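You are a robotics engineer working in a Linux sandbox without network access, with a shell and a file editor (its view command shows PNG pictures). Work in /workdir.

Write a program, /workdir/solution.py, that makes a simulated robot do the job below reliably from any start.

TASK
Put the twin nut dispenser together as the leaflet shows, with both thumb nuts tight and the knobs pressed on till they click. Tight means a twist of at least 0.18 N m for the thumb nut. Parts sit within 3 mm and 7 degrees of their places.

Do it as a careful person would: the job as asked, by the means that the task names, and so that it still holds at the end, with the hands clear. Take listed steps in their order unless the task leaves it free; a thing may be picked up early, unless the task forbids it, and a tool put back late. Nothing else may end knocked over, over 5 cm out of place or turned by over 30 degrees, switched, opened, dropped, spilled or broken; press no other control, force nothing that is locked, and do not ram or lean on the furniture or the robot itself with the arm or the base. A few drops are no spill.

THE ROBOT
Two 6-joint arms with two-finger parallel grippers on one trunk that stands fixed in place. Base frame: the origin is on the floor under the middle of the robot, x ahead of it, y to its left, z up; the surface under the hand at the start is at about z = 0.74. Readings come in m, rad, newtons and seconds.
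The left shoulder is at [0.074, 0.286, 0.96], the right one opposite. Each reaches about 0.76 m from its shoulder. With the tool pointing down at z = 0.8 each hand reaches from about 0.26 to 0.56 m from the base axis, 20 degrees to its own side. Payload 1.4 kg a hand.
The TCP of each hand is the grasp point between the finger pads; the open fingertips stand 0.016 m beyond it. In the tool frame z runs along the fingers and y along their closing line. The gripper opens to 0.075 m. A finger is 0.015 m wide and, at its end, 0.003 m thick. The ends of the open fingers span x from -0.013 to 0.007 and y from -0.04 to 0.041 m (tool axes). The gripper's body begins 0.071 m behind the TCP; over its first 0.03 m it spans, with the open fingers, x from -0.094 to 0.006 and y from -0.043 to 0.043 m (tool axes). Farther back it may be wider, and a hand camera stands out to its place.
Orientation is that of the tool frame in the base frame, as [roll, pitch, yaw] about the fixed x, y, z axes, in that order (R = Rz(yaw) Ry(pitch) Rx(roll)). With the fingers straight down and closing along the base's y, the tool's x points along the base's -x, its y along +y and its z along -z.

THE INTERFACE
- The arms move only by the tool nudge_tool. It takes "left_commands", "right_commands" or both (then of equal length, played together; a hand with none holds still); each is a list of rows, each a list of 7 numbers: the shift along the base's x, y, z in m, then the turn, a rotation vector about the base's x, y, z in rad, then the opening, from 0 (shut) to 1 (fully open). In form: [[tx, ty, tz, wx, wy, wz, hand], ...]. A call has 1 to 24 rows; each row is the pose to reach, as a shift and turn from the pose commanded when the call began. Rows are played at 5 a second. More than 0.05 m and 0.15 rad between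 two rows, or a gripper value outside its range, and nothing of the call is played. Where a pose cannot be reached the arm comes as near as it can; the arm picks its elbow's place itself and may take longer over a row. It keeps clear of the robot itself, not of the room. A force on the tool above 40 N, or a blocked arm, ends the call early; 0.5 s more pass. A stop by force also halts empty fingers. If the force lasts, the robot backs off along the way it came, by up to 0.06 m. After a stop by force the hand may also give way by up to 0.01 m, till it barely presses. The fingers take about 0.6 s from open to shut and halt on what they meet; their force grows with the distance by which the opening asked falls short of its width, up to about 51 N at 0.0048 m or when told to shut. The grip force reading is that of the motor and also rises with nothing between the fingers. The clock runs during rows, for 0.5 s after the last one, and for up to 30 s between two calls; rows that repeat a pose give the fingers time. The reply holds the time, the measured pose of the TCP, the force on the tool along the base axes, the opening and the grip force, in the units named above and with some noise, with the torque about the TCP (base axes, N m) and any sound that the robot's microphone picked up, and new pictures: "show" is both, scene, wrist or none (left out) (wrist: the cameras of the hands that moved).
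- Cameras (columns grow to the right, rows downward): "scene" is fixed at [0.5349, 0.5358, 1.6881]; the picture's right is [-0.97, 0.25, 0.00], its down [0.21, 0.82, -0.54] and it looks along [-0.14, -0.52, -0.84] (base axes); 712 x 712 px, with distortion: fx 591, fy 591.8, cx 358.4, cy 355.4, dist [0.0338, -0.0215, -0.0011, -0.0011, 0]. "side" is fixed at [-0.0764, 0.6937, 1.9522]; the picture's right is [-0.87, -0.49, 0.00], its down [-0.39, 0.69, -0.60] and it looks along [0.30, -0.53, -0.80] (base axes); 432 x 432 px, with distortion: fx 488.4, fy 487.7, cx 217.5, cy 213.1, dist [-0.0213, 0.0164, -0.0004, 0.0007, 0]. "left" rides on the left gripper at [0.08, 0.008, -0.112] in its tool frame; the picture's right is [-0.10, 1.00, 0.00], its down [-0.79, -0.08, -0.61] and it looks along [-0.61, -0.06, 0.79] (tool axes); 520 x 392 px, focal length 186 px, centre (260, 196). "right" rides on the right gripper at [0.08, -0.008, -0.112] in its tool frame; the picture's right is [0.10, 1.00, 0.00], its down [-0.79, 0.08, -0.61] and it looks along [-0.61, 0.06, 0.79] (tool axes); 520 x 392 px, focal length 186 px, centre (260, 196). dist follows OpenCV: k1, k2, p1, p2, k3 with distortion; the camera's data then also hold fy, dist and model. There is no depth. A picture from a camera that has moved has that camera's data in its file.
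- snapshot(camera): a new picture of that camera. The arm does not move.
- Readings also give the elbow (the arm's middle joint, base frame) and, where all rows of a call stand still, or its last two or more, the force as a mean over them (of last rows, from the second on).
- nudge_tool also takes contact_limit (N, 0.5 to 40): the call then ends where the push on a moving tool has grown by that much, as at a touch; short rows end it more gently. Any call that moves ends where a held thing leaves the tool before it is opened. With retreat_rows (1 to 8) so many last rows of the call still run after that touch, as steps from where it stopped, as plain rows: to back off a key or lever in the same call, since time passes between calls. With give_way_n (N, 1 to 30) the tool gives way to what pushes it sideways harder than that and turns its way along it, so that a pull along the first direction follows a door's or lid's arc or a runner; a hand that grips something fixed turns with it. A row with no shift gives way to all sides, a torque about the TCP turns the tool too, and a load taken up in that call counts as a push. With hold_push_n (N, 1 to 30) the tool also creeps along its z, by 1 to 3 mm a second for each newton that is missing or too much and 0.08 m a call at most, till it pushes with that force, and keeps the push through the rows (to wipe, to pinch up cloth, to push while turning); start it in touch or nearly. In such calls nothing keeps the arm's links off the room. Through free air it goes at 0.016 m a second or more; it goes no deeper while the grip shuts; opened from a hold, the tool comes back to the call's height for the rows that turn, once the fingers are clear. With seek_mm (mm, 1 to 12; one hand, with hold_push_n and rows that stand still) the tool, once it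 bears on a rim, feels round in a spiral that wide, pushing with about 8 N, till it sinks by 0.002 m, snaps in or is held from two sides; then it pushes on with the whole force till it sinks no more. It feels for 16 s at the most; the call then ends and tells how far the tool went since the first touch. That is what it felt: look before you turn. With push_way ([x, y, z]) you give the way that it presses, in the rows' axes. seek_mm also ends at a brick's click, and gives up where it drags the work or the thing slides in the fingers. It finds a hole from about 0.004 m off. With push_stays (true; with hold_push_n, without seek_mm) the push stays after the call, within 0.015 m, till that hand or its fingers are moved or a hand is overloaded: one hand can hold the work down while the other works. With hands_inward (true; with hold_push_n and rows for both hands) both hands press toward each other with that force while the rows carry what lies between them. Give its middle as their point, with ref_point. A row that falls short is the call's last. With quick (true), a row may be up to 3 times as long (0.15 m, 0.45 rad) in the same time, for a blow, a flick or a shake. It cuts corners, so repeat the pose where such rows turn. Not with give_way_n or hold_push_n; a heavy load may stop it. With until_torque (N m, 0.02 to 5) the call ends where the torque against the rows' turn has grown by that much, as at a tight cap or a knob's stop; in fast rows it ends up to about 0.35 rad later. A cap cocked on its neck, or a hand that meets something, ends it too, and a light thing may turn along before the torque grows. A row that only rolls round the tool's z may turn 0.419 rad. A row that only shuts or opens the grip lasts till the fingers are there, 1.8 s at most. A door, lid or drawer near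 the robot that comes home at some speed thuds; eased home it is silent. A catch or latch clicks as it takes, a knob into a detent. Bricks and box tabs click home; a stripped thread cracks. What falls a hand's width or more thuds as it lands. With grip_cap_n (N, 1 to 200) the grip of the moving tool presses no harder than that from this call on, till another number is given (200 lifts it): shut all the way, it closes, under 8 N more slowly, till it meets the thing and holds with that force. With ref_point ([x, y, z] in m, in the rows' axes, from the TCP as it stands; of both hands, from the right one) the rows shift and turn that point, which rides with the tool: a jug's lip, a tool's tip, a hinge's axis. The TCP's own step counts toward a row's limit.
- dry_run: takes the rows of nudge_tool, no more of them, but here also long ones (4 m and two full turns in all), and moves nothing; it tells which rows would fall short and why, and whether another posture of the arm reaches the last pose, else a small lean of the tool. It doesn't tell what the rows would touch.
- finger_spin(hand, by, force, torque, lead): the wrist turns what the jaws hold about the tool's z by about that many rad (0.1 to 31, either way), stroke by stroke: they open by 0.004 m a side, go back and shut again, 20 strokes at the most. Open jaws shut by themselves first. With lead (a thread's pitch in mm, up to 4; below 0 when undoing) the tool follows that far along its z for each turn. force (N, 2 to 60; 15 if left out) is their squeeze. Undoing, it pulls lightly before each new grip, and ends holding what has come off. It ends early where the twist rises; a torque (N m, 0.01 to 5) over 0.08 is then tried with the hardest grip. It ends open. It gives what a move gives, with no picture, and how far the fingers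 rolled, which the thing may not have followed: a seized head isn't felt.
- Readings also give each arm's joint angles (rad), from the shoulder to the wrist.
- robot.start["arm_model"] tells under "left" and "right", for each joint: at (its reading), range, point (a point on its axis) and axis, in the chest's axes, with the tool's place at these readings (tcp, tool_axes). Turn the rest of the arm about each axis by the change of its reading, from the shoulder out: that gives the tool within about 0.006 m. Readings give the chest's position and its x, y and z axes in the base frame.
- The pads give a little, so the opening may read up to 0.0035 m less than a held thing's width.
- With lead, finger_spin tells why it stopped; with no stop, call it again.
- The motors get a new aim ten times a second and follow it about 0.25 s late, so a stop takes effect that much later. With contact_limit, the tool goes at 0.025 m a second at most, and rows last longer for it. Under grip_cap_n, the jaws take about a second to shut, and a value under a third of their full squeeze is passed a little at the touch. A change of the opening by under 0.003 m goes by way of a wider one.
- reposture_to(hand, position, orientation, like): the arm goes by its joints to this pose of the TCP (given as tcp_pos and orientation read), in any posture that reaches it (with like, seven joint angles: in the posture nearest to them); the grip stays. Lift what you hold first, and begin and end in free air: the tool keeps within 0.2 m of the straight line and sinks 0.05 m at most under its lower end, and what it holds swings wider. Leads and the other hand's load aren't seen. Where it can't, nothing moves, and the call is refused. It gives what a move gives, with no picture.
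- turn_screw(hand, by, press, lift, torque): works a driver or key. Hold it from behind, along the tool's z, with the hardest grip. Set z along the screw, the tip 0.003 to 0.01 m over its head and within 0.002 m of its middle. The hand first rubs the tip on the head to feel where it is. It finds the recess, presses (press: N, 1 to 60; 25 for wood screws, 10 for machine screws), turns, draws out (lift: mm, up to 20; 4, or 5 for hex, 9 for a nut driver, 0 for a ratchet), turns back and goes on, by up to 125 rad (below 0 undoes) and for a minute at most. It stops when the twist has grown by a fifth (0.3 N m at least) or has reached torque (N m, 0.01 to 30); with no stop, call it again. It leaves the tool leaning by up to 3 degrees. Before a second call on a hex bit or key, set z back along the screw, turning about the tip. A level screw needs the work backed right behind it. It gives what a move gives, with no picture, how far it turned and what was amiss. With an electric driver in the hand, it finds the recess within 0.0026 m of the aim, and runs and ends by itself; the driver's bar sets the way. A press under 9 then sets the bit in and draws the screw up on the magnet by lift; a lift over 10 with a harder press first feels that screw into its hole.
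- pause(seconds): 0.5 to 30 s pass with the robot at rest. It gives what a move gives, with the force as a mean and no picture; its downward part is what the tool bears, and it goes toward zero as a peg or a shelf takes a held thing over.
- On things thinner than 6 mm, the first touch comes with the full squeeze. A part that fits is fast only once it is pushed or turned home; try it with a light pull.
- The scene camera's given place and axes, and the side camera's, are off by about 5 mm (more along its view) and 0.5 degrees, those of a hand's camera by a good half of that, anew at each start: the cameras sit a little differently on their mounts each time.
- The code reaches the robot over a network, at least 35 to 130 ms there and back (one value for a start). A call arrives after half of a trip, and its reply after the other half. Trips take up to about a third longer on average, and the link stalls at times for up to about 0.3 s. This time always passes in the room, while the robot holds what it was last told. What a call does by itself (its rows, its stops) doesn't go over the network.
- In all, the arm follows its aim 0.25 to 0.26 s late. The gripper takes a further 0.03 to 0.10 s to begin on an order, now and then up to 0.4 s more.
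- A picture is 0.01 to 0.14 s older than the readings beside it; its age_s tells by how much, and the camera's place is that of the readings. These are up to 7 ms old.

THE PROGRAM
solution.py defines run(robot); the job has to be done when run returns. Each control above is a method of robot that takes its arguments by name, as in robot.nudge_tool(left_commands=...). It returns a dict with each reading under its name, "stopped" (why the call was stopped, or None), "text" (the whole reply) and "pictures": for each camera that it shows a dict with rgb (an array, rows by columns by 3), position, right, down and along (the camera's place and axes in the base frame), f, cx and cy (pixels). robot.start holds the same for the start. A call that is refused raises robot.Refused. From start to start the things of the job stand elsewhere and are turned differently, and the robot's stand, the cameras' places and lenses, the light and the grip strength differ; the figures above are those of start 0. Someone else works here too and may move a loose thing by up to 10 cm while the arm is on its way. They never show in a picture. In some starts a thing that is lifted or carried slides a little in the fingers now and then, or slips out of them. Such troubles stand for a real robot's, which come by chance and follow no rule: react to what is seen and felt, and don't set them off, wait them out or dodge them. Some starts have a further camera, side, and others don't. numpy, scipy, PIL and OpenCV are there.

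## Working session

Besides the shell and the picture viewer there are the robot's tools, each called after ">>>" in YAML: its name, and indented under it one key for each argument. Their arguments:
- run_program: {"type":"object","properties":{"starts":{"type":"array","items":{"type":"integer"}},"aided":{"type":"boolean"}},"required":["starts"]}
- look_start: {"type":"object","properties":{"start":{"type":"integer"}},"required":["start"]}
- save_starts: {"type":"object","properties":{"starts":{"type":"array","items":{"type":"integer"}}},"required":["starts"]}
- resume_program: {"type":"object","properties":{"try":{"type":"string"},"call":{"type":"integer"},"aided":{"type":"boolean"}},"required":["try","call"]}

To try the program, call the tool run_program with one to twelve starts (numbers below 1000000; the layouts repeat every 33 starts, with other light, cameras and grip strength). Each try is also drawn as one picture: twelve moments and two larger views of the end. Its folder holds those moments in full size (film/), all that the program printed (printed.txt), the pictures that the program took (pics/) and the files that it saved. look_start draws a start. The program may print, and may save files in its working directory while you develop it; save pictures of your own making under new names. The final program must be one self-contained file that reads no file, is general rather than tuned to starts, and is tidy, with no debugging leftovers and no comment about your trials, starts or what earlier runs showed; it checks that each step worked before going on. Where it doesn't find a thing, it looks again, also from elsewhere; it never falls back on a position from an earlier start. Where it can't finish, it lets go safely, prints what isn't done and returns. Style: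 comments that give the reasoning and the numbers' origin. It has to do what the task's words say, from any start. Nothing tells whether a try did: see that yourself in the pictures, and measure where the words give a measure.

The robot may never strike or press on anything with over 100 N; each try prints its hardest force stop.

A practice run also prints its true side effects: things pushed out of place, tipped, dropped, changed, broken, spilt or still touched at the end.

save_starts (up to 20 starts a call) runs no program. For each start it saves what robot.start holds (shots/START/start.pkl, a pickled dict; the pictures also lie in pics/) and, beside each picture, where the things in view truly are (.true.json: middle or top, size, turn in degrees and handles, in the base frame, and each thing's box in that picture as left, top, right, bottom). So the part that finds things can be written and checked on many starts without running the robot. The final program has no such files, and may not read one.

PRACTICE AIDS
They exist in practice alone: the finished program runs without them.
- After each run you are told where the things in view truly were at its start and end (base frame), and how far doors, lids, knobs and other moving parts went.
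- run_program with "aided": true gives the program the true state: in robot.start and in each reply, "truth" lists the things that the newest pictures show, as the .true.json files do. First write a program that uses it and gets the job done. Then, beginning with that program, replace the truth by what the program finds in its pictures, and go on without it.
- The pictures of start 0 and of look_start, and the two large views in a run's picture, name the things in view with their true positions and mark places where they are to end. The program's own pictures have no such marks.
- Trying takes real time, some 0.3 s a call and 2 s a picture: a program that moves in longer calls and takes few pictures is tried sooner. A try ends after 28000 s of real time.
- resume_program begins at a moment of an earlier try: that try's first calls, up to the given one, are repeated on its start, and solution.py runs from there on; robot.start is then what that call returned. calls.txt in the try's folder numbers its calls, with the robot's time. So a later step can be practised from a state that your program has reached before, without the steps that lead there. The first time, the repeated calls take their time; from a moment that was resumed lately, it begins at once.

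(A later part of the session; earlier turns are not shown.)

```bash
cd /workdir && cat src/35_search.py src/50_plan.py
```

```text
# ------------------------------------------------------------------ finding parts

def colours(view, kind, pose, others):
    """The share of a part's visible surface that has its colour in the picture, and the share that is visible."""
    local = apply(inverse(view.T) @ pose, kind.specks + 0.08 * (kind.middle - kind.specks))
    pixels = view.pixels(local)
    framed = view.inside(pixels) & (local[:, 2] > 0.01)
    depth, _, stuff, owner = cast(view, [(kind.mesh, pose), *others, *view.blockers], pixels[framed])
    clear = CLEAR in kind.speck_stuff
    if clear:
        stuff[owner < 0], owner[owner < 0] = CLEAR, 0
    shown = (owner == 0) & (stuff != VAGUE)
    looks = [view.looks[s][v, u] for s, (u, v) in zip(stuff[shown], np.rint(pixels[framed][shown]).astype(int))]
    # Another thing that shows through a clear part speaks neither for it nor against it.
    looks += [0.5] * np.sum(clear & (owner > 0) & (depth > local[framed, 2]))
    return np.mean(looks) if looks else 0, len(looks) / len(local)


def apron(kind, rest):
    """Points of the table just round a part that lies so, and the outward direction at each."""
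    foot = cv2.convexHull((apply(rest, kind.mesh.points)[:, :2] / MM).astype(np.float32))[:, 0] * MM
    foot = np.vstack([foot, foot[0]])
    way = np.r_[0, np.cumsum(np.linalg.norm(np.diff(foot, axis=0), axis=1))]
    points = np.array([np.interp(np.arange(24) / 24 * way[-1], way, column) for column in foot.T]).T
    out = (np.roll(points, -1, 0) - np.roll(points, 1, 0))[:, ::-1] * (1, -1)
    out /= np.linalg.norm(out, axis=1, keepdims=True)
    return np.c_[points + 0.009 * out, np.zeros(24)], np.c_[out, np.zeros(24)]


# Turned by so many degrees, these parts look nearly the same.
RIVALS = {STAND.name: 180, WHEEL.name: 180, HOUSING.name: 90}


class Search:
    """Looks for a part in what the known shapes leave of a view: first by colours, all over the table,
    then by edges at the likeliest places."""

    HIDDEN = 0.35

    def __init__(self, view, table, known):
        self.view, self.known = view, []
        self.looks = np.zeros((YELLOW + 1, *view.size[::-1]), np.float16)
        for stuff, look in view.looks.items():
            self.looks[stuff] = look
        self.pixels = np.mgrid[1:view.size[1]:3, 1:view.size[0]:3][::-1].transpose(1, 2, 0)
        x, y, _ = view.at_height(self.pixels.reshape(-1, 2), TABLE).T
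        self.hide((x < table[0]) | (x > table[1]) | (y < table[2]) | (y > table[3]), (BLACK, WHITE, METAL, CLEAR))
        self.explain(view.blockers)
        self.known = []
        self.explain(known)

    def hide(self, mask, materials):
        """Makes these of the grid's pixels count neither for nor against a guess."""
        mask = np.pad(np.kron(mask.reshape(self.pixels.shape[:2]), np.ones((3, 3), np.uint8)), (0, 2))
        mask = cv2.dilate(mask[:self.view.size[1], :self.view.size[0]], np.ones((3, 3))) > 0
        for stuff in materials:
            self.looks[stuff, mask] = self.HIDDEN

    def explain(self, shapes):
        self.known += shapes
        stuff = np.concatenate([cast(self.view, shapes, part, None)[2] for part in np.array_split(self.pixels.reshape(-1, 2), 8)])
        self.hide((stuff != NOTHING) & (stuff != CLEAR), self.view.looks)
        self.hide(stuff == CLEAR, (WHITE, METAL, CLEAR, WOOD))

    def look(self, points, stuff):
        local = apply(inverse(self.view.T), points).astype(np.float32)
        pixels = np.rint(self.view.pixels(local))
        inside = self.view.inside(pixels, 0) & (local[..., 2] > 0.01)
        u, v = np.moveaxis(np.where(inside[..., None], pixels, 0).astype(int), -1, 0)
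        return np.where(inside, self.looks[stuff, v, u], self.HIDDEN)

    def guesses(self, kind, rest, yaws, region):
        """Poses on the table that put the part on its colours and wood before it, with their scores."""
        step = np.clip(kind.radius / 22, 0.004, 0.007)
        cells = np.mgrid[region[0]:region[1]:step, region[2]:region[3]:step, TABLE:1][..., 0].transpose(1, 2, 0)
        rest = shifted(rest, -apply(rest, kind.specks).mean(0) * (1, 1, 0))
        specks, (table, outward) = apply(rest, kind.specks), apron(kind, rest)
        coloured = self.look(cells + specks.mean(0), np.bincount(kind.speck_stuff).argmax()) > 0.5
        cells = cells[cv2.dilate(np.uint8(coloured), np.ones((2 * int(0.5 * kind.radius / step) + 1,) * 2)) > 0]
        found = []
        for turn in hinge(2, yaws) if len(cells) else ():
            near = cells[self.look(cells[:, None] + apply(turn, specks[:8]), kind.speck_stuff[:8]).mean(1) > 0.3]
            round_it = near[:, None] + apply(turn, table)
            facing = ((self.view.T[:3, 3] - round_it) * apply(turn, outward)).sum(2) > -0.02
            score = (0.65 * self.look(near[:, None] + apply(turn, specks), kind.speck_stuff).mean(1)
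                     + 0.35 * (self.look(round_it, WOOD) * facing).sum(1) / np.maximum(facing.sum(1), 1))
            for _ in range(4):
                if len(score) and score.max() > 0.42:
                    found.append((score.max(), shifted(turn @ rest, near[score.argmax()])))
                    score[np.linalg.norm(near - near[score.argmax()], axis=1) < 0.6 * kind.radius] = 0
        return found

    def check(self, kind, pose):
        """Moves a guess onto the picture's edges. Gives how well it fits there, from 0 to 1, and that pose."""
        view = self.view
        turn = np.clip(0.5 / kind.radius, 5, 8) if kind.period or pose[2, 2] < 0.9 else 0
        sd = spread((4, 4, 0), 0) if kind is LEAFLET else spread(np.array([1, 1, 0]) * (4 + 50 * kind.radius), (0, 0, turn))
        for sigmas in (6, 4, 2.5)[kind.radius < 0.08:], (1.5,):
            outline, pivot = Outline(view, kind.mesh, pose, self.known), apply(pose, kind.middle)
            if outline.length[outline.plain].sum() < 20:
                return 0, pose
            step = anneal(lambda s, sigma: outline.rate(view, s, pivot, sigma), np.diag(sd ** 2), sigmas, 96)
            pose, sd = frame(pivot) @ stepped(step) @ shifted(pose, -pivot), sd / 3
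        outline.update(view, pose)
        colour, visible = colours(view, kind, pose, self.known)
        return outline.support(view) * ramp(colour, 0.1, 0.6) * ramp(visible, 0.1, 0.6), pose

    def settle(self, kind, pose):
        """Like check, but also tries the turn that the part is easily taken for."""
        turns = [0, RIVALS[kind.name] * DEG] if kind.name in RIVALS and abs(pose[2, 2]) > 0.9 else [0]
        return max((self.check(kind, pose @ hinge(2, turn)) for turn in turns), key=lambda entry: entry[0])

    def find(self, kind, region, ways, yaws=None, most=8, refuted=()):
        """How well the likeliest pose of a part that lies in one of these ways fits, and that pose.
        A place counts for less each time that it has been refuted."""
        found = [(0, 0, None)]
        for rest in ways:
            period = kind.period if abs(rest[2, 2]) > 0.9 else 2 * np.pi
            step = min(15 * DEG, 0.02 / kind.radius)
            guesses, tried = self.guesses(kind, rest, np.arange(0, period or step, step) if yaws is None else yaws, region), []
            for score, pose in sorted(guesses, key=lambda guess: -guess[0]):
                specks = apply(pose, kind.specks[:12])
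                if len(tried) < most and all(np.linalg.norm(specks[:, None] - other, axis=2).min(1).max() > 0.25 * kind.radius
                                             or norm(specks.mean(0) - other[:12].mean(0)) > 0.5 * kind.radius for other in tried):
                    tried.append(apply(pose, kind.specks))
                    quality, pose = self.check(kind, pose)
                    weight = ramp(score, 0.2, 0.8) * 0.7 ** sum(norm(apply(pose, kind.middle) - p) < 0.015 for p in refuted)
                    found.append((quality * weight, weight, pose))
        quality, weight, pose = max(found, key=lambda entry: entry[0])
        if quality and kind.name in RIVALS:
            quality, pose = self.settle(kind, pose)
            quality *= weight
        return quality, pose


# ------------------------------------------------------------------ keeping clear

def skin(kind, step=0.03):
    """Points all over a part's boxes, a step apart at the most."""
    return np.vstack([np.stack(np.meshgrid(*[np.linspace(a, b, 2 + int((b - a) / step)) for a, b in box]), -1)
                      .reshape(-1, 3) for box in kind.boxes])


def footprint(kind, pose):
    """Points all over a part as it is seen from above."""
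    return np.unique(apply(pose, skin(kind, 0.014))[:, :2].round(3), axis=0)


class Room:
    """All that one arm has to keep clear of: the table, the robot, and the bodies but for those left out."""

    def __init__(self, world, arm, without=(), extra=(), other_arm=True):
        self.arm = arm
        placed_kinds = [(b.kind, b.pose()) for b in world.bodies if b not in without and b.root() is not arm]
        boxes = [(T @ frame(box.mean(1)), np.diff(box)[:, 0] / 2, kind.period == 0)
                 for kind, T in [*placed_kinds, *extra] for box in kind.boxes]
        self.poses, self.halves, self.round = (np.array(x) for x in zip(*boxes))
        self.other = next(a.balls(a.q, a.width) for a in world.arms.values() if a is not arm) if other_arm else None

    def distance(self, points):
        """Distance of each point (last axis x, y, z) from the nearest body or the table."""
        flat = points.reshape(-1, 3)
        least = flat[:, 2] - TABLE
        for T, half, is_round in zip(self.poses, self.halves, self.round):
            extent = abs(T[:3, :3]) @ half + 0.09
            near = np.flatnonzero(np.all(abs(flat - T[:3, 3]) < extent, axis=1))
            if len(near):
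                local = (flat[near] - T[:3, 3]) @ T[:3, :3]
                gap = abs(local) - half
                if is_round:
                    gap = np.c_[np.hypot(local[:, 0], local[:, 1]) - half[0], gap[:, 2]]
                outside = np.linalg.norm(np.maximum(gap, 0), axis=1) + np.minimum(gap.max(1), 0)
                least[near] = np.minimum(least[near], outside)
        return least.reshape(points.shape[:-1])

    def clearance(self, q, width, load=None):
        """Free room round the arm at each of the readings q. load is a held part's kind and pose in the tool."""
        centres, radii = self.arm.balls(q, width)
        if load:
            points = apply(self.arm.tool(q) @ load[1], skin(load[0]))
            centres, radii = np.concatenate([centres, points], 1), np.r_[radii, np.zeros(points.shape[1])]
        free = self.distance(centres)
        for box in TRUNK.reshape(-1, 3, 2) * MM:
            gap = np.maximum(abs(centres - box.mean(1)) - np.diff(box)[:, 0] / 2, 0)
            free = np.minimum(free, np.linalg.norm(gap, axis=2) - 0.01)
        free = (free - radii).min(1)
        if self.other:
            spots, sizes = (x[self.other[1] > 0.011] for x in self.other)
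            squares = (centres ** 2).sum(2)[..., None] - 2 * centres @ spots.T + (spots ** 2).sum(1)
            free = np.minimum(free, (np.sqrt(np.maximum(squares, 0)) - sizes - radii[:, None]).min((1, 2)) - 0.015)
        return free


def strain(q, spare):
    """A cost that grows as an arm nears its full reach or a joint's end, and is infinite beyond."""
    margin = np.minimum(q - LIMITS[:, 0], LIMITS[:, 1] - q).min(-1)
    cost = 1.5 * ramp(spare, 0.05, 0.008) ** 2 + 3 * ramp(spare, 0.008, 0.003) + ramp(margin, 0.3, 0.06) ** 2
    cost += 0.08 * q[..., 5] ** 2 + 0.1 * (q[..., 4] - 1.57) ** 2
    return np.where((spare > 0.003) & (margin > 0.06) & (abs(q[..., 0]) < 1.9), cost, np.inf)


def posture_cost(room, poses, shifts, width):
    """The cost of working at each of the tool poses and at these shifts from them.
    Where nothing else will do, the margin round the links may be used up."""
    q, spare = room.arm.solve(np.array([shifted(poses, shift) for shift in shifts]))
    # A camera that is over the robot's deck does not see the table just beyond it.
    cost = strain(q, spare).max(0) + 2 * (apply(poses, (0.08, 0, -0.112))[:, 0] < TRUNK[0, 1] * MM)
    fit = np.flatnonzero(np.isfinite(cost))
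    if len(fit):
        free = room.clearance(q[:, fit].reshape(-1, 6), width).reshape(len(shifts), -1).min(0)
        cost[fit] += np.where(free > -4 * MM, 1.5 * ramp(free, 8 * MM, 0) ** 2 + 6 * ramp(free, MM, -4 * MM), np.inf)
    return cost


def between(a, b, step=0.06):
    return np.linspace(a, b, 2 + int(abs(b - a).max() / step))


def route(room, start, goal, width, load=None):
    """Readings to pass on the way from start to goal: the shortest of some detours that keeps 25 mm clear,
    or as much as the two ends allow. Also gives by how much it falls short of that."""
    arm = room.arm

    def exits(q):
        T = arm.tool(q)
        back = T[:3, 2]
        shifts = [d * way for d in (0.04, 0.09, 0.16) for way in (EZ, -back, (EZ - back) * 0.7, -back * (1, 1, 0))]
        near, spare = arm.solve(np.array([shifted(T, shift) for shift in shifts]))
        raised = [q - (0, a, 0, 0, 0, 0) for a in (0.12, 0.25, 0.45)]
        folded = [np.r_[q[0], a, b, c, np.pi / 2, q[5] * k] for a, b, c in ((-0.2, 1.75, 1.1), (-0.6, 2.2, 1.0)) for k in (1, 0)]
        return [q, *near[np.isfinite(strain(near, spare))], *raised, *folded]

    ends = arm.tool(np.array([start, goal]))[:, :3, 3]
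    given = room.clearance(np.array([start, goal]), width, load)

    def shortfall(a, b):
        q = between(a, b)
        away = np.linalg.norm(arm.tool(q)[:, None, :3, 3] - ends, axis=2)
        needed = np.minimum(0.025, (given - 2 * MM + 0.2 * away).min(1))
        return max((needed - room.clearance(q, width, load)).max(), 0)

    def length(a, b):
        return np.max(abs(b - a) * (1.5, 1.5, 1.2, 1, 1, 1)) + 0.2 * norm(b - a)

    outs = [(q, shortfall(start, q)) for q in exits(start)]
    ins = [(q, shortfall(q, goal)) for q in exits(goal)]
    ways = sorted(((length(start, a) + length(a, b) + length(b, goal) + 300 * max(lack_a, lack_b), i, j)
                   for i, (a, lack_a) in enumerate(outs) for j, (b, lack_b) in enumerate(ins)))
    best = np.inf, None, None
    for cost, i, j in ways:
        if cost >= best[0]:
            break
        lacks = [outs[i][1], shortfall(outs[i][0], ins[j][0]), ins[j][1]]
        if cost + 300 * lacks[1] < best[0]:
            best = cost + 300 * lacks[1], [start, outs[i][0], ins[j][0], goal], lacks
    # In a tight spot, the two stations are then moved about at random for as long as that helps.
    _, path, lacks = best
    random = np.random.default_rng(0)
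    for trial in range(240):
        if max(lacks) < 3 * MM:
            break
        k = 1 + trial % 2
        T = nudged(arm.tool(path[k]), random.random() * random.standard_normal(6) * spread(50, 12))
        q, spare = arm.solve(T)
        if np.isfinite(strain(q, spare)):
            both = [shortfall(path[k - 1], q), shortfall(q, path[k + 1])]
            if norm(both) < norm(lacks[k - 1:k + 1]):
                path[k], lacks[k - 1:k + 1] = q, both
    return path[1:], max(lacks)


# ------------------------------------------------------------------ grips

class Grip:
    """A way to hold a part: the fingers close to width round the point (x, y), with their tips at height tip
    (mm; the part lies as rest says). The fingers point by tilt toward yaw, which is across the closing line.
    clumsy is what it costs to put the part into its seat with this grip."""

    def __init__(self, tip, width, tilt, yaw=90, x=0, y=0, gap=10, clumsy=0.0, rest=np.eye(4)):
        lean = tilt * DEG
        below = 9 * np.cos(lean) + (7.4 if tilt > 0 else 3) * abs(np.sin(lean))
        self.T = inverse(rest) @ at(x, y, tip + below) @ hinge(2, yaw * DEG) @ hinge(1, -lean) @ DOWN @ inverse(PINCH)
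        self.width, self.opening = width * MM, min((width + 2 * gap) * MM, OPEN)
        self.ajar = min(self.opening, self.width + 0.012)
        self.tilt, self.cost, self.clumsy = tilt, ((tilt - 12) / 45) ** 2, clumsy


def leaning(first, last, step=6, **how):
    return [Grip(tilt=tilt, **how) for tilt in range(first, last + 1, step)]


LID_GRIPS = leaning(-6, 66, tip=13.5, width=35.2) + leaning(-6, 66, tip=13.5, width=13, yaw=0)
TICKET_GRIPS = (leaning(-30, 66, tip=24, width=54)
                + [g for yaw in (0, 180) for g in leaning(0, 66, tip=28, width=3.4, yaw=yaw, clumsy=0.5)])
GRIPS = {
    # The stand is held by the plate, once that is screwed on.
    STAND: [g for yaw in (0, 180) for g in leaning(-12, 48, tip=POST_TOP - 4, width=54, yaw=yaw)]
    + [g for yaw in (90, -90) for g in leaning(-12, 48, tip=POST_TOP, width=62.4, yaw=yaw)],
    CUP: leaning(-6, 60, tip=27, width=54),
    # With a finger in each square hole, the plate hangs in balance and the camera sees both studs.
    PLATE: leaning(-6, 54, tip=2, width=62.4) + leaning(-6, 48, tip=2, width=54, yaw=0, clumsy=5),
    NUT: leaning(0, 54, tip=3.5, width=24.6),
    HOUSING: leaning(-6, 66, tip=44, width=58)
    + [g for x in (-16, 16) for g in leaning(-6, 66, tip=44, width=48, yaw=0, x=x, clumsy=1)],
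    # By the two upper vanes: the lower ones leave the fingers no room in the housing.
    WHEEL: leaning(-6, 54, tip=7, width=21.7, gap=8) + leaning(-6, 54, tip=7, width=21.7, gap=8, yaw=-90),
    # Unless the tool leans well over, the knob hides from the camera the shaft that it has to go on.
    KNOB: leaning(-30, 12, tip=3.5, width=28.5, clumsy=5) + leaning(18, 18, tip=3.5, width=28.5, clumsy=0.8)
    + leaning(24, 54, tip=3.5, width=28.5),
    # From a tool that leans far over, the camera no longer has the hopper's foot in view.
    HOPPER: leaning(-6, 48, tip=88, width=55.3, yaw=0) + leaning(54, 54, tip=88, width=55.3, yaw=0, clumsy=2)
    + leaning(60, 78, tip=88, width=55.3, yaw=0, clumsy=8)
    + [g for x in (-41.5, 41.5) for first, last, clumsy in ((-6, 48, 0.5), (54, 66, 8))
       for g in leaning(first, last, tip=88, width=2.5, x=x, gap=12, clumsy=clumsy)],
    RED_LID: LID_GRIPS, GREEN_LID: LID_GRIPS, RED_TICKET: TICKET_GRIPS, GREEN_TICKET: TICKET_GRIPS}
# Held by its near end, a hopper reaches farthest.
RAKE_GRIPS = leaning(30, 72, tip=88, width=55.3, yaw=0, x=-26)
# Grips (tip, width, y) for each way of lying toppled, from either side. A hopper on its broad side is taken by a wall.
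RESCUES = {kind: [g for rest, (tip, width, y) in zip(TOPPLED[kind], places) for yaw in (90, -90) if width
                  for g in leaning(-54, 54, 12, tip=tip, width=width, y=y, yaw=yaw, rest=rest, clumsy=12)]
           for kind, places in {CUP: [(15, 53, -12), (24, 47.5, 0)], NUT: [(3.5, 24.6, -1.7), (3.5, 24.6, -2.5), (1.5, 24.6, 0)],
                                KNOB: [(5, 28.5, 3), (5, 28.5, 0)], HOUSING: [(14, 58, -13), (19, 48, -5), (22, 58, 0)],
                                HOPPER: [(0, 0, 0), (55, 55.3, -25)], RED_TICKET: [(-0.5, 54, -9), (-0.5, 54, 9)],
                                GREEN_TICKET: [(-0.5, 54, -9), (-0.5, 54, 9)]}.items()}


def likenesses(kind):
    """The turns about its z that leave a part as it was."""
    return hinge(2, np.arange(0, 2 * np.pi - 0.01, kind.period or 15 * DEG))


def grip_costs(room, grips, poses, shifts, release):
    """For each grip, the cost of holding a part at the best of these like poses and at shifts from it, and that pose."""
    costs = np.full((len(grips), len(poses)), np.inf)
    widths = np.array([g.ajar if release else g.opening for g in grips])
    for width in set(widths):
        rows = np.flatnonzero(widths == width)
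        tools = np.array([poses @ grips[k].T for k in rows])
        costs[rows] = posture_cost(room, tools.reshape(-1, 4, 4), [0 * EZ, *shifts], width).reshape(len(rows), -1)
    return costs.min(1), poses[costs.argmin(1)]


# ------------------------------------------------------------------ carrying

HOVER = 0.018


class Seat:
    """Where a part belongs on its support, and how far (mm) it travels there after it could first touch.
    The support is a body, the seat of one, or None for the table, over which the part may have to be drawn by drag."""

    def __init__(self, kind, support, local, entry=0, drag=None):
        self.kind, self.support, self.local, self.entry, self.drag, self.body = kind, support, local, entry * MM, drag, None

    @property
    def parent(self):
        return getattr(self.support, "body", None) or self.support

    def pose(self):
        return self.parent.pose() @ self.local if self.parent else self.local

    def shifts(self):
        """Where else the hand has to be able to take the part."""
        if self.parent:
            return [(self.entry + HOVER) * self.pose()[:3, 2]]
        return [0.035 * EZ] + ([] if self.drag is None else [self.drag / 2, self.drag])

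    def offset(self, body):
        return step_of(inverse(self.pose()) @ body.pose())

    def tilt(self, body):
        """How far the body leans out of true; a wheel may turn on its shaft."""
        return norm(self.offset(body)[[3, 5] if self.kind is WHEEL else [3, 4]])


def free_spots(world, others, shape, taboo):
    """Places on the table, spread before the two arms, where a footprint has room between the others (a tree of points).
    taboo is a point and a distance to keep from it."""
    x0, x1, y0, y1 = world.table
    front = max(x0, 0.19) - shape[:, 0].min() + 0.015
    grid = np.mgrid[front:0.6:0.015, max(y0 + 0.1, -0.6):min(y1 - 0.1, 0.6):0.015].reshape(2, -1).T
    points = grid[:, None] + shape
    free = others.query(points, distance_upper_bound=0.06)[0].min(1)
    if taboo:
        free = np.minimum(free, np.linalg.norm(points - taboo[0][:2], axis=2).min(1) - taboo[1])
    spots = []
    for wish in (0.36, 0), (0.27, 0), (0.36, 0.16), (0.36, -0.16), (0.42, 0.35), (0.42, -0.35), (0.52, 0.2), (0.52, -0.2):
        cost = np.linalg.norm(grid - wish, axis=1) / 0.1 + 2 * ramp(free, 0.06, 0.014) + 99 * (free < 0.014)
        if cost.min() < 9 and all(norm(grid[cost.argmin()] - spot) > 0.04 for spot in spots):
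            spots.append(grid[cost.argmin()])
    return spots


class Carriage:
    """Plans how a part gets to its seat: by which arm and grip, and where it is put down to be taken anew."""

    def __init__(self, world, body, shunned=(), grips=None):
        self.world, self.body, self.place = world, body, Seat(body.kind, None, body.pose())
        self.grips = grips or GRIPS[body.kind] + RESCUES.get(body.kind, []) * body.fallen
        self.holds = [(arm, grip) for arm in world.arms.values() for grip in self.grips]
        self.own = np.array([grip.cost + 0.4 * shunned.count((body, arm, grip)) for arm, grip in self.holds])
        self.taking, self.here = self.suppose().costs(self.place)

    def suppose(self, without=(), extra=()):
        """From now on the costs are those without some bodies, and with extra shapes."""
        self.rooms = [Room(self.world, arm, [self.body, *without], extra, other_arm=False) for arm in self.world.arms.values()]
        return self

    def costs(self, seat):
        """For each hold, the cost of taking the part from a seat or bringing it there, and its best like pose."""
        pose, kind = seat.pose(), self.body.kind
        tables = [grip_costs(room, self.grips, pose @ likenesses(kind), seat.shifts(), bool(seat.parent)) for room in self.rooms]
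        costs, poses = (np.concatenate(column) for column in zip(*tables))
        if seat.parent:
            costs += [grip.clumsy for _, grip in self.holds]
        elif pose[2, 2] < 0.9 and seat is not self.place:
            costs += 1
        if any(norm(b.middle() - apply(pose, kind.middle)) < 0.012 for b in self.world.bodies if b is not self.body):
            costs += np.inf
        return costs, poses

    def ease(self, *seats):
        return sum(self.costs(seat)[0].min() for seat in seats)

    def direct(self, seat):
        return (self.taking + self.own + self.costs(seat)[0]).min()

    def stations(self, taboo=None, toppled=False):
        """Seats on the table; a part that has fallen may have to be turned over in steps."""
        kind, seats = self.body.kind, []
        others = KDTree(np.vstack([footprint(b.kind, b.pose()) for b in self.world.bodies if b is not self.body]))
        for rest in rests(kind, toppled):
            period = kind.period if abs(rest[2, 2]) > 0.9 else 2 * np.pi
            for T in hinge(2, np.arange(0, period - 0.01 if period else 0.1, 30 * DEG)) @ rest:
                spots = free_spots(self.world, others, footprint(kind, T), taboo)
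                seats += [Seat(kind, None, shifted(T, (x, y, TABLE))) for x, y in spots[:8 if rest[2, 2] > 0.9 else 3]]
        return seats

    def first_leg(self, goals, detour=np.inf, pockets=()):
        """The first leg of the best way to one of the goals: its cost, arm and grip, the like pose to take the part
        at, the one to bring it to, and that seat. detour is the cost of putting it down at a station on the way."""
        seats, tables = list(goals), [self.costs(seat) for seat in goals]
        costs = np.array([table[0] for table in tables])
        # Of several goals, those are better that leave more ways to take the part again.
        onward = np.minimum(costs, 3).mean(1)
        onward -= onward.min()
        # A part that is taken up from its side hangs badly in the fingers, so it had better be stood up first.
        rash = 12 * self.body.toppled()
        if (self.taking + self.own + costs).min() + rash > detour + 0.5 and np.isfinite(self.taking).any():
            seats += [*pockets, *self.stations(toppled=self.body.toppled())]
            tables += [self.costs(seat) for seat in seats[len(goals):]]
            costs, onward = np.array([table[0] for table in tables]), np.r_[onward, [np.inf] * (len(seats) - len(goals))]
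            for _ in range(3):
                onward = np.minimum(onward, detour + (costs + self.own + (costs + onward[:, None]).min(0)).min(1))
        total = self.taking + self.own + costs + onward[:, None]
        total[:len(goals)] += rash
        i, k = np.unravel_index(total.argmin(), total.shape)
        return total[i, k], *self.holds[k], self.here[k], tables[i][1][k], seats[i]
```

```bash
cd /workdir && cat src/60_motion.py src/65_eyes.py
```

```text
# ------------------------------------------------------------------ moving

# Commands stay inside the joints' ranges, and short of the straight elbow.
COMMANDS = np.maximum(LIMITS[:, 0] + 0.004, (-9, -9, 0.28, -9, -9, -9)), LIMITS[:, 1] - 0.004
# The joints' turn (rad) in one row at the usual speed.
PACE = np.array([0.1, 0.1, 0.13, 0.16, 0.16, 0.16])
SUBSETS = [np.flatnonzero([k >> j & 1 for j in range(6)]) for k in range(1, 64)]


def row_lengths(arm, q, shift, turn):
    """The tool's steps between readings q, in rows that may shift and turn by so much."""
    tools = links(arm.side, q)[5]
    shifts = np.linalg.norm(np.diff(tools[:, :3, 3], axis=0), axis=1)
    turns = Rotation.from_matrix(tools[1:, :3, :3] @ tools[:-1, :3, :3].transpose(0, 2, 1)).magnitude()
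    return np.maximum(shifts / shift, turns / turn)


class Trouble(Exception):
    """A step did not work out."""


class Mover:
    """Moves the arms through readings, and keeps the world's picture up to date."""

    def __init__(self, robot, world):
        self.robot, self.world = robot, world
        self.reply, self.pictures, self.heard = robot.start, dict(robot.start["pictures"]), ""

    def send(self, commands, openings, **options):
        """One call that plays joint commands and openings, both given arm by arm."""
        rows = {arm.name + "_commands": self.rows(arm, commands[arm], openings[arm]).tolist() for arm in commands}
        try:
            self.reply = self.robot.nudge_tool(**rows, **options)
        except self.robot.Refused as refusal:
            raise Trouble("a move was refused (%s)" % refusal)
        self.world.read(self.reply)
        self.pictures = dict(self.reply.get("pictures") or {})
        self.heard += str(self.reply.get("heard", ""))
        for arm in commands:
            arm.command, arm.opening = commands[arm][-1], openings[arm][-1]
        if self.reply["stopped"] or "out of reach" in self.reply["text"]:
            self.world.read(self.robot.pause(seconds=0.5))
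            for arm in commands:
                arm.command, arm.astray = arm.q + arm.sag, True
            raise Trouble(self.reply["stopped"] or "the arm fell short")
        if any(arm.held and not arm.holds() for arm in commands):
            raise Trouble("the fingers are empty")

    @staticmethod
    def rows(arm, commands, openings):
        tools = links(arm.side, np.vstack([arm.command, *commands]))[5]
        steps = np.array([difference(T, tools[0]) for T in tools])
        for before, step in zip(steps, steps[1:]):
            # Past half a turn, the rotation vector has to grow on instead of flipping over.
            if before[3:] @ step[3:] < -4:
                step[3:] *= 1 - 2 * np.pi / norm(step[3:])
        return np.c_[steps[1:], np.clip(np.asarray(openings) / OPEN, 0, 1)]

    def play(self, arm, commands, openings=None, show="none", **options):
        """Plays joint commands, in as many calls as they need."""
        scale = 3 if options.get("quick") else 1
        openings = np.broadcast_to(arm.opening if openings is None else openings, len(commands))
        commands = np.vstack([arm.command, *np.clip(commands, *COMMANDS)])
        parts = np.ceil(row_lengths(arm, commands, 0.048 * scale, 0.146 * scale) + 1e-9).astype(int)
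        commands = np.vstack([np.linspace(a, b, n + 1)[1:] for a, b, n in zip(commands, commands[1:], parts)])
        openings = np.repeat(openings, parts)
        while len(commands):
            # Rotation vectors lie the farther apart the longer they are.
            turns = self.rows(arm, commands[:24], openings[:24])[:, 3:6]
            long = np.linalg.norm(np.diff(turns, axis=0), axis=1) > 0.149 * scale
            count = long.argmax() + 1 if long.any() else len(turns)
            if 8 < count < len(commands) < count + 3:
                count -= 3
            self.send({arm: commands[:count]}, {arm: openings[:count]}, show=show if count == len(commands) else "none", **options)
            commands, openings = commands[count:], openings[count:]

    @staticmethod
    def paced(arm, stations, speed):
        """Readings row by row along straight lines between the stations; speed is a share of the most allowed."""
        fine = np.vstack([between(a, b, 0.02) for a, b in zip(stations, stations[1:])])
        steps = np.maximum(row_lengths(arm, fine, 0.036, 0.105), (abs(np.diff(fine, axis=0)) / PACE).max(1))
        time = np.r_[0, np.cumsum(steps / speed + 1e-9)]
        # The first and the last row are the shorter, to ease the arm in and out.
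        count = int(np.ceil(time[-1] + (time[-1] > 1.5)))
        weights = np.ones(count)
        weights[[0, -1]] = 0.5 if count > 2 else 1
        ticks = np.cumsum(weights) / weights.sum() * time[-1]
        return np.array([np.interp(ticks, time, joint) for joint in fine.T]).T

    @staticmethod
    def led(arm, path):
        """Commands for a path of readings: each joint's leads by its friction, in the way that it has to go."""
        commands, place, ways = [], arm.q.copy(), np.zeros(6)
        for q in path:
            moving = abs(q - place) > 1.5e-3
            ways, place = np.where(moving, np.sign(q - place), ways), np.where(moving, q, place)
            commands.append(place + ways * arm.band + arm.sag + arm.load)
        return np.array(commands)

    @staticmethod
    def learn(arm, ways):
        """A joint that came to rest in free air, going one way, shows its sag plus or minus its friction."""
        for j in np.flatnonzero(ways):
            h = np.array([1, ways[j]])
            P = arm.doubt[j] + np.diag([(0.12 * BAND[j]) ** 2, (0.08 * BAND[j]) ** 2])
            gain = P @ h / (h @ P @ h + SCATTER[j] ** 2)
            miss = np.clip(arm.command[j] - arm.q[j] - arm.sag[j] - ways[j] * arm.band[j], -2 * BAND[j], 2 * BAND[j])
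            arm.sag[j] = np.clip(arm.sag[j] + gain[0] * miss, -0.06, 0.06)
            arm.band[j] = np.clip(arm.band[j] + gain[1] * miss, 0.5 * BAND[j], 1.8 * BAND[j])
            arm.doubt[j] = P - np.outer(gain, h @ P)

    def follow(self, arm, stations, speed=1.0, free=True, **options):
        path = np.vstack([arm.q, self.paced(arm, [arm.q, *stations], speed)])
        commands = self.led(arm, path[1:])
        # A picture is a little older than the readings, so the arm has to be at rest before it.
        self.play(arm, np.vstack([commands, commands[-1]]) if "show" in options else commands, **options)
        last = path[-1] - path[-2]
        self.learn(arm, free * np.sign(last) * (abs(last) > 1.5e-3))

    def regain(self, arm):
        """Finds the commanded pose again: joints that have all just moved trail it by their friction."""
        arm.unlearn()
        ways = np.sign(LIMITS.mean(1) - arm.q)
        self.play(arm, arm.command + np.outer((0.03, 0.06, 0.08), ways))
        arm.command = arm.q + ways * BAND

    def line(self, arm, *goals, speed=0.4, **options):
        """Takes the tool straight through true poses."""
        poses = [nudged(a, difference(b, a) * t) for a, b in zip([arm.pose(), *goals], goals) for t in np.linspace(0.2, 1, 5)]
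        self.follow(arm, np.clip(arm.solve(np.array(poses))[0], *COMMANDS), speed, **options)

    def steer(self, arm, goal, held, slack, stroke=None, gap=0.0, tries=4):
        """Takes a pose that rides on the tool (held) to within slack of a goal; tells how far from it that was.

        A joint that moves stops a little off its aim, so only those joints move that mend more than they spoil.
        With a stroke (joint turns), it is the end of that stroke that counts, and the pose waits a gap above it."""
        first = None
        for _ in range(tries):
            pose = arm.pose() @ held
            J, M = arm.steering(pose), np.eye(6)
            if stroke is not None:
                M[:, 2] = -(J @ stroke) / (J @ stroke)[2]
                M[2, 2] = 1
            miss = M @ step_of(inverse(goal) @ pose) - (0, 0, gap, 0, 0, 0)
            first = norm(miss[:3]) if first is None else first
            miss, J = miss / slack, M @ J / slack[:, None]
            best, change = miss @ miss - 0.5, np.zeros(6)
            for joints in SUBSETS:
                A = J[:, joints]
                turn = np.linalg.solve(A.T @ A + np.eye(len(joints)) * 60, -A.T @ miss)
                cost = np.sum((miss + A @ turn) ** 2) + np.sum((A * SCATTER[joints]) ** 2) + 60 * turn @ turn
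                if cost < best:
                    best, change = cost, turn @ np.eye(6)[joints]
            if miss @ miss < 1.5 or abs(change).max() < 1.5e-3:
                break
            self.follow(arm, [arm.q + change], 0.3)
        return first

    def travel(self, arm, goal, opening=None, **options):
        """Takes the tool to a true pose, round all that stands in the way."""
        load = (arm.held.kind, arm.held.local) if arm.held else None
        stations, lack = route(Room(self.world, arm), arm.q, arm.solve(goal)[0], max(arm.width, opening or 0), load)
        if lack > 0.018:
            raise Trouble("no free way for the %s arm" % arm.name)
        # A slower arm cuts its corners less.
        self.follow(arm, stations, 1 - 0.6 * ramp(lack, 0.003, 0.012), openings=opening, **options)

    def withdraw(self, arm, distance=0.045, **options):
        """Takes the open fingers away from what they held, along the clearest line."""
        T, room = arm.pose(), Room(self.world, arm)
        ways = [way / norm(way) for way in (EZ, EZ - T[:3, 2], -T[:3, 2], 0.01 * EZ - T[:3, 2] * (1, 1, 0))]

        def worth(way):
            q, spare = arm.solve(np.array([shifted(T, t * distance * way) for t in (0.2, 0.4, 0.7, 1)]))
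            return np.minimum(room.clearance(q, arm.width), 0.01).sum() - 0.02 * min(strain(q, spare).max() / 4, 1)

        self.line(arm, shifted(T, distance * max(ways, key=worth)), speed=0.5, **options)

    def both(self, goals, **options):
        """Takes the two empty hands straight to their goals, high over the table."""
        ends = {arm: angles(arm.side, goal)[0] for arm, goal in zip(self.world.arms.values(), goals)}
        count = max(len(self.paced(arm, [arm.q, q], 1)) for arm, q in ends.items())
        commands = {arm: self.led(arm, np.linspace(arm.q, q, count + 1)[1:]) for arm, q in ends.items()}
        for rows in np.array_split(np.arange(count), 1 + count // 22):
            self.send({arm: commands[arm][rows] for arm in ends}, {arm: [OPEN] * len(rows) for arm in ends},
                      **(options if rows[-1] == count - 1 else {"show": "none"}))

    def fingers(self, arm, opening, **options):
        self.play(arm, [arm.command], opening, **options)


# ------------------------------------------------------------------ looking

def polar(arm, azimuth, radius, height, tilt):
    """A tool pose in front of an arm's foot; the azimuth (degrees) counts away from the other arm."""
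    return (frame(arm.foot * (1, 1, 0)) @ hinge(2, -arm.side * azimuth * DEG) @ frame((radius, 0, height))
            @ hinge(1, -tilt * DEG) @ DOWN)


# From these poses the hands' cameras cover the table, and pass 0.1 m above the tallest part.
SURVEY = [(-45, 0.30, 1.0, 0), (-15, 0.36, 1.02, 12), (10, 0.24, 0.98, -5), (30, 0.36, 1.02, 12), (60, 0.30, 1.0, 0)]
PARK = 35, 0.2, 1.05, 10


class Eyes(Mover):
    def look(self, camera, *watched, fingers=False):
        """Takes in the last reply's picture from this camera, or else a new one."""
        picture = self.pictures.pop(camera, None) or self.robot.snapshot(camera=camera)["pictures"][camera]
        self.view, seen = self.world.absorb(camera, picture, watched, fingers)
        return seen

    def park(self, *arms):
        for arm in arms:
            if norm(arm.pose()[:3, 3] - polar(arm, *PARK)[:3, 3]) > 0.05:
                self.travel(arm, polar(arm, *PARK))

    def use(self, arm):
        """Gets the other arm out of the way."""
        self.park(*[other for other in self.world.arms.values() if other is not arm])

    def overview(self, least):
        """Searches the pictures of the fixed cameras."""
        for camera in "scene", "side":
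            if camera in self.robot.start["pictures"]:
                self.look(camera)
                self.world.discover(self.view, least)

    def tour(self, least, done=lambda: False):
        """Searches the table with both hands' cameras."""
        arms = self.world.arms
        for poses in zip(SURVEY, SURVEY[::-1]):
            if not done():
                self.both([polar(arm, *pose) for arm, pose in zip(arms.values(), poses)], show="wrist")
                for name in arms:
                    self.look(name, fingers=True)
                    self.world.discover(self.view, least)

    def inspect(self, point, least):
        """Searches round a point of the table from close by."""
        arm = min(self.world.arms.values(), key=lambda a: norm((point - a.foot)[:2]))
        x, y, _ = point - arm.foot
        self.use(arm)
        # The camera looks 37 degrees ahead of the fingers.
        pose = polar(arm, np.clip(-arm.side * np.arctan2(y, x) / DEG, -80, 80), np.clip(np.hypot(x, y) - 0.12, 0.2, 0.44), 0.94, 0)
        room = Room(self.world, arm)
        for rise in 0, 0.05, 0.1:
            if room.clearance(arm.solve(shifted(pose, rise * EZ)[None])[0], OPEN)[0] > 0.03:
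                self.travel(arm, shifted(pose, rise * EZ), OPEN, show="wrist")
                self.look(arm.name)
                self.world.discover(self.view, least)
                break

    def survey(self):
        """The first look round: it finds the kit, and shows how the arms and cameras differ from their readings."""
        world = self.world
        self.overview(0.55)
        for name in world.arms:
            self.look(name, fingers=True)
        self.both([polar(arm, *PARK) for arm in world.arms.values()], show="scene")
        self.overview(0.55)
        self.tour(0.55)
        self.locate([world.stand])
        # Only small features tell the stand's front from its back.
        self.inspect(world.stand.middle(), 0.55)
        world.review(self.view, world.stand)
        for body in world.missing(world.SURE):
            if 0 < body.trust <= world.SURE and body.kind not in SCENERY:
                self.inspect(body.middle(), 0.55)

    def locate(self, bodies, needed=True):
        """Looks until these bodies are found: where they were last, from the fixed cameras, then all over."""
        world = self.world

        def lost():
            return [body.root() for body in bodies if not body.root().trust]

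        for least in 0.55, 0.42, 0.3:
            for body in lost():
                if body in lost() and body.middle()[2] > TABLE / 2:
                    body.fallen |= least < 0.5
                    self.inspect(body.middle(), least)
            if lost():
                self.park(*world.arms.values())
                self.overview(least)
                self.tour(least, lambda: not lost())
        if needed and lost():
            raise Trouble("cannot find the " + lost()[0].kind.name)
```

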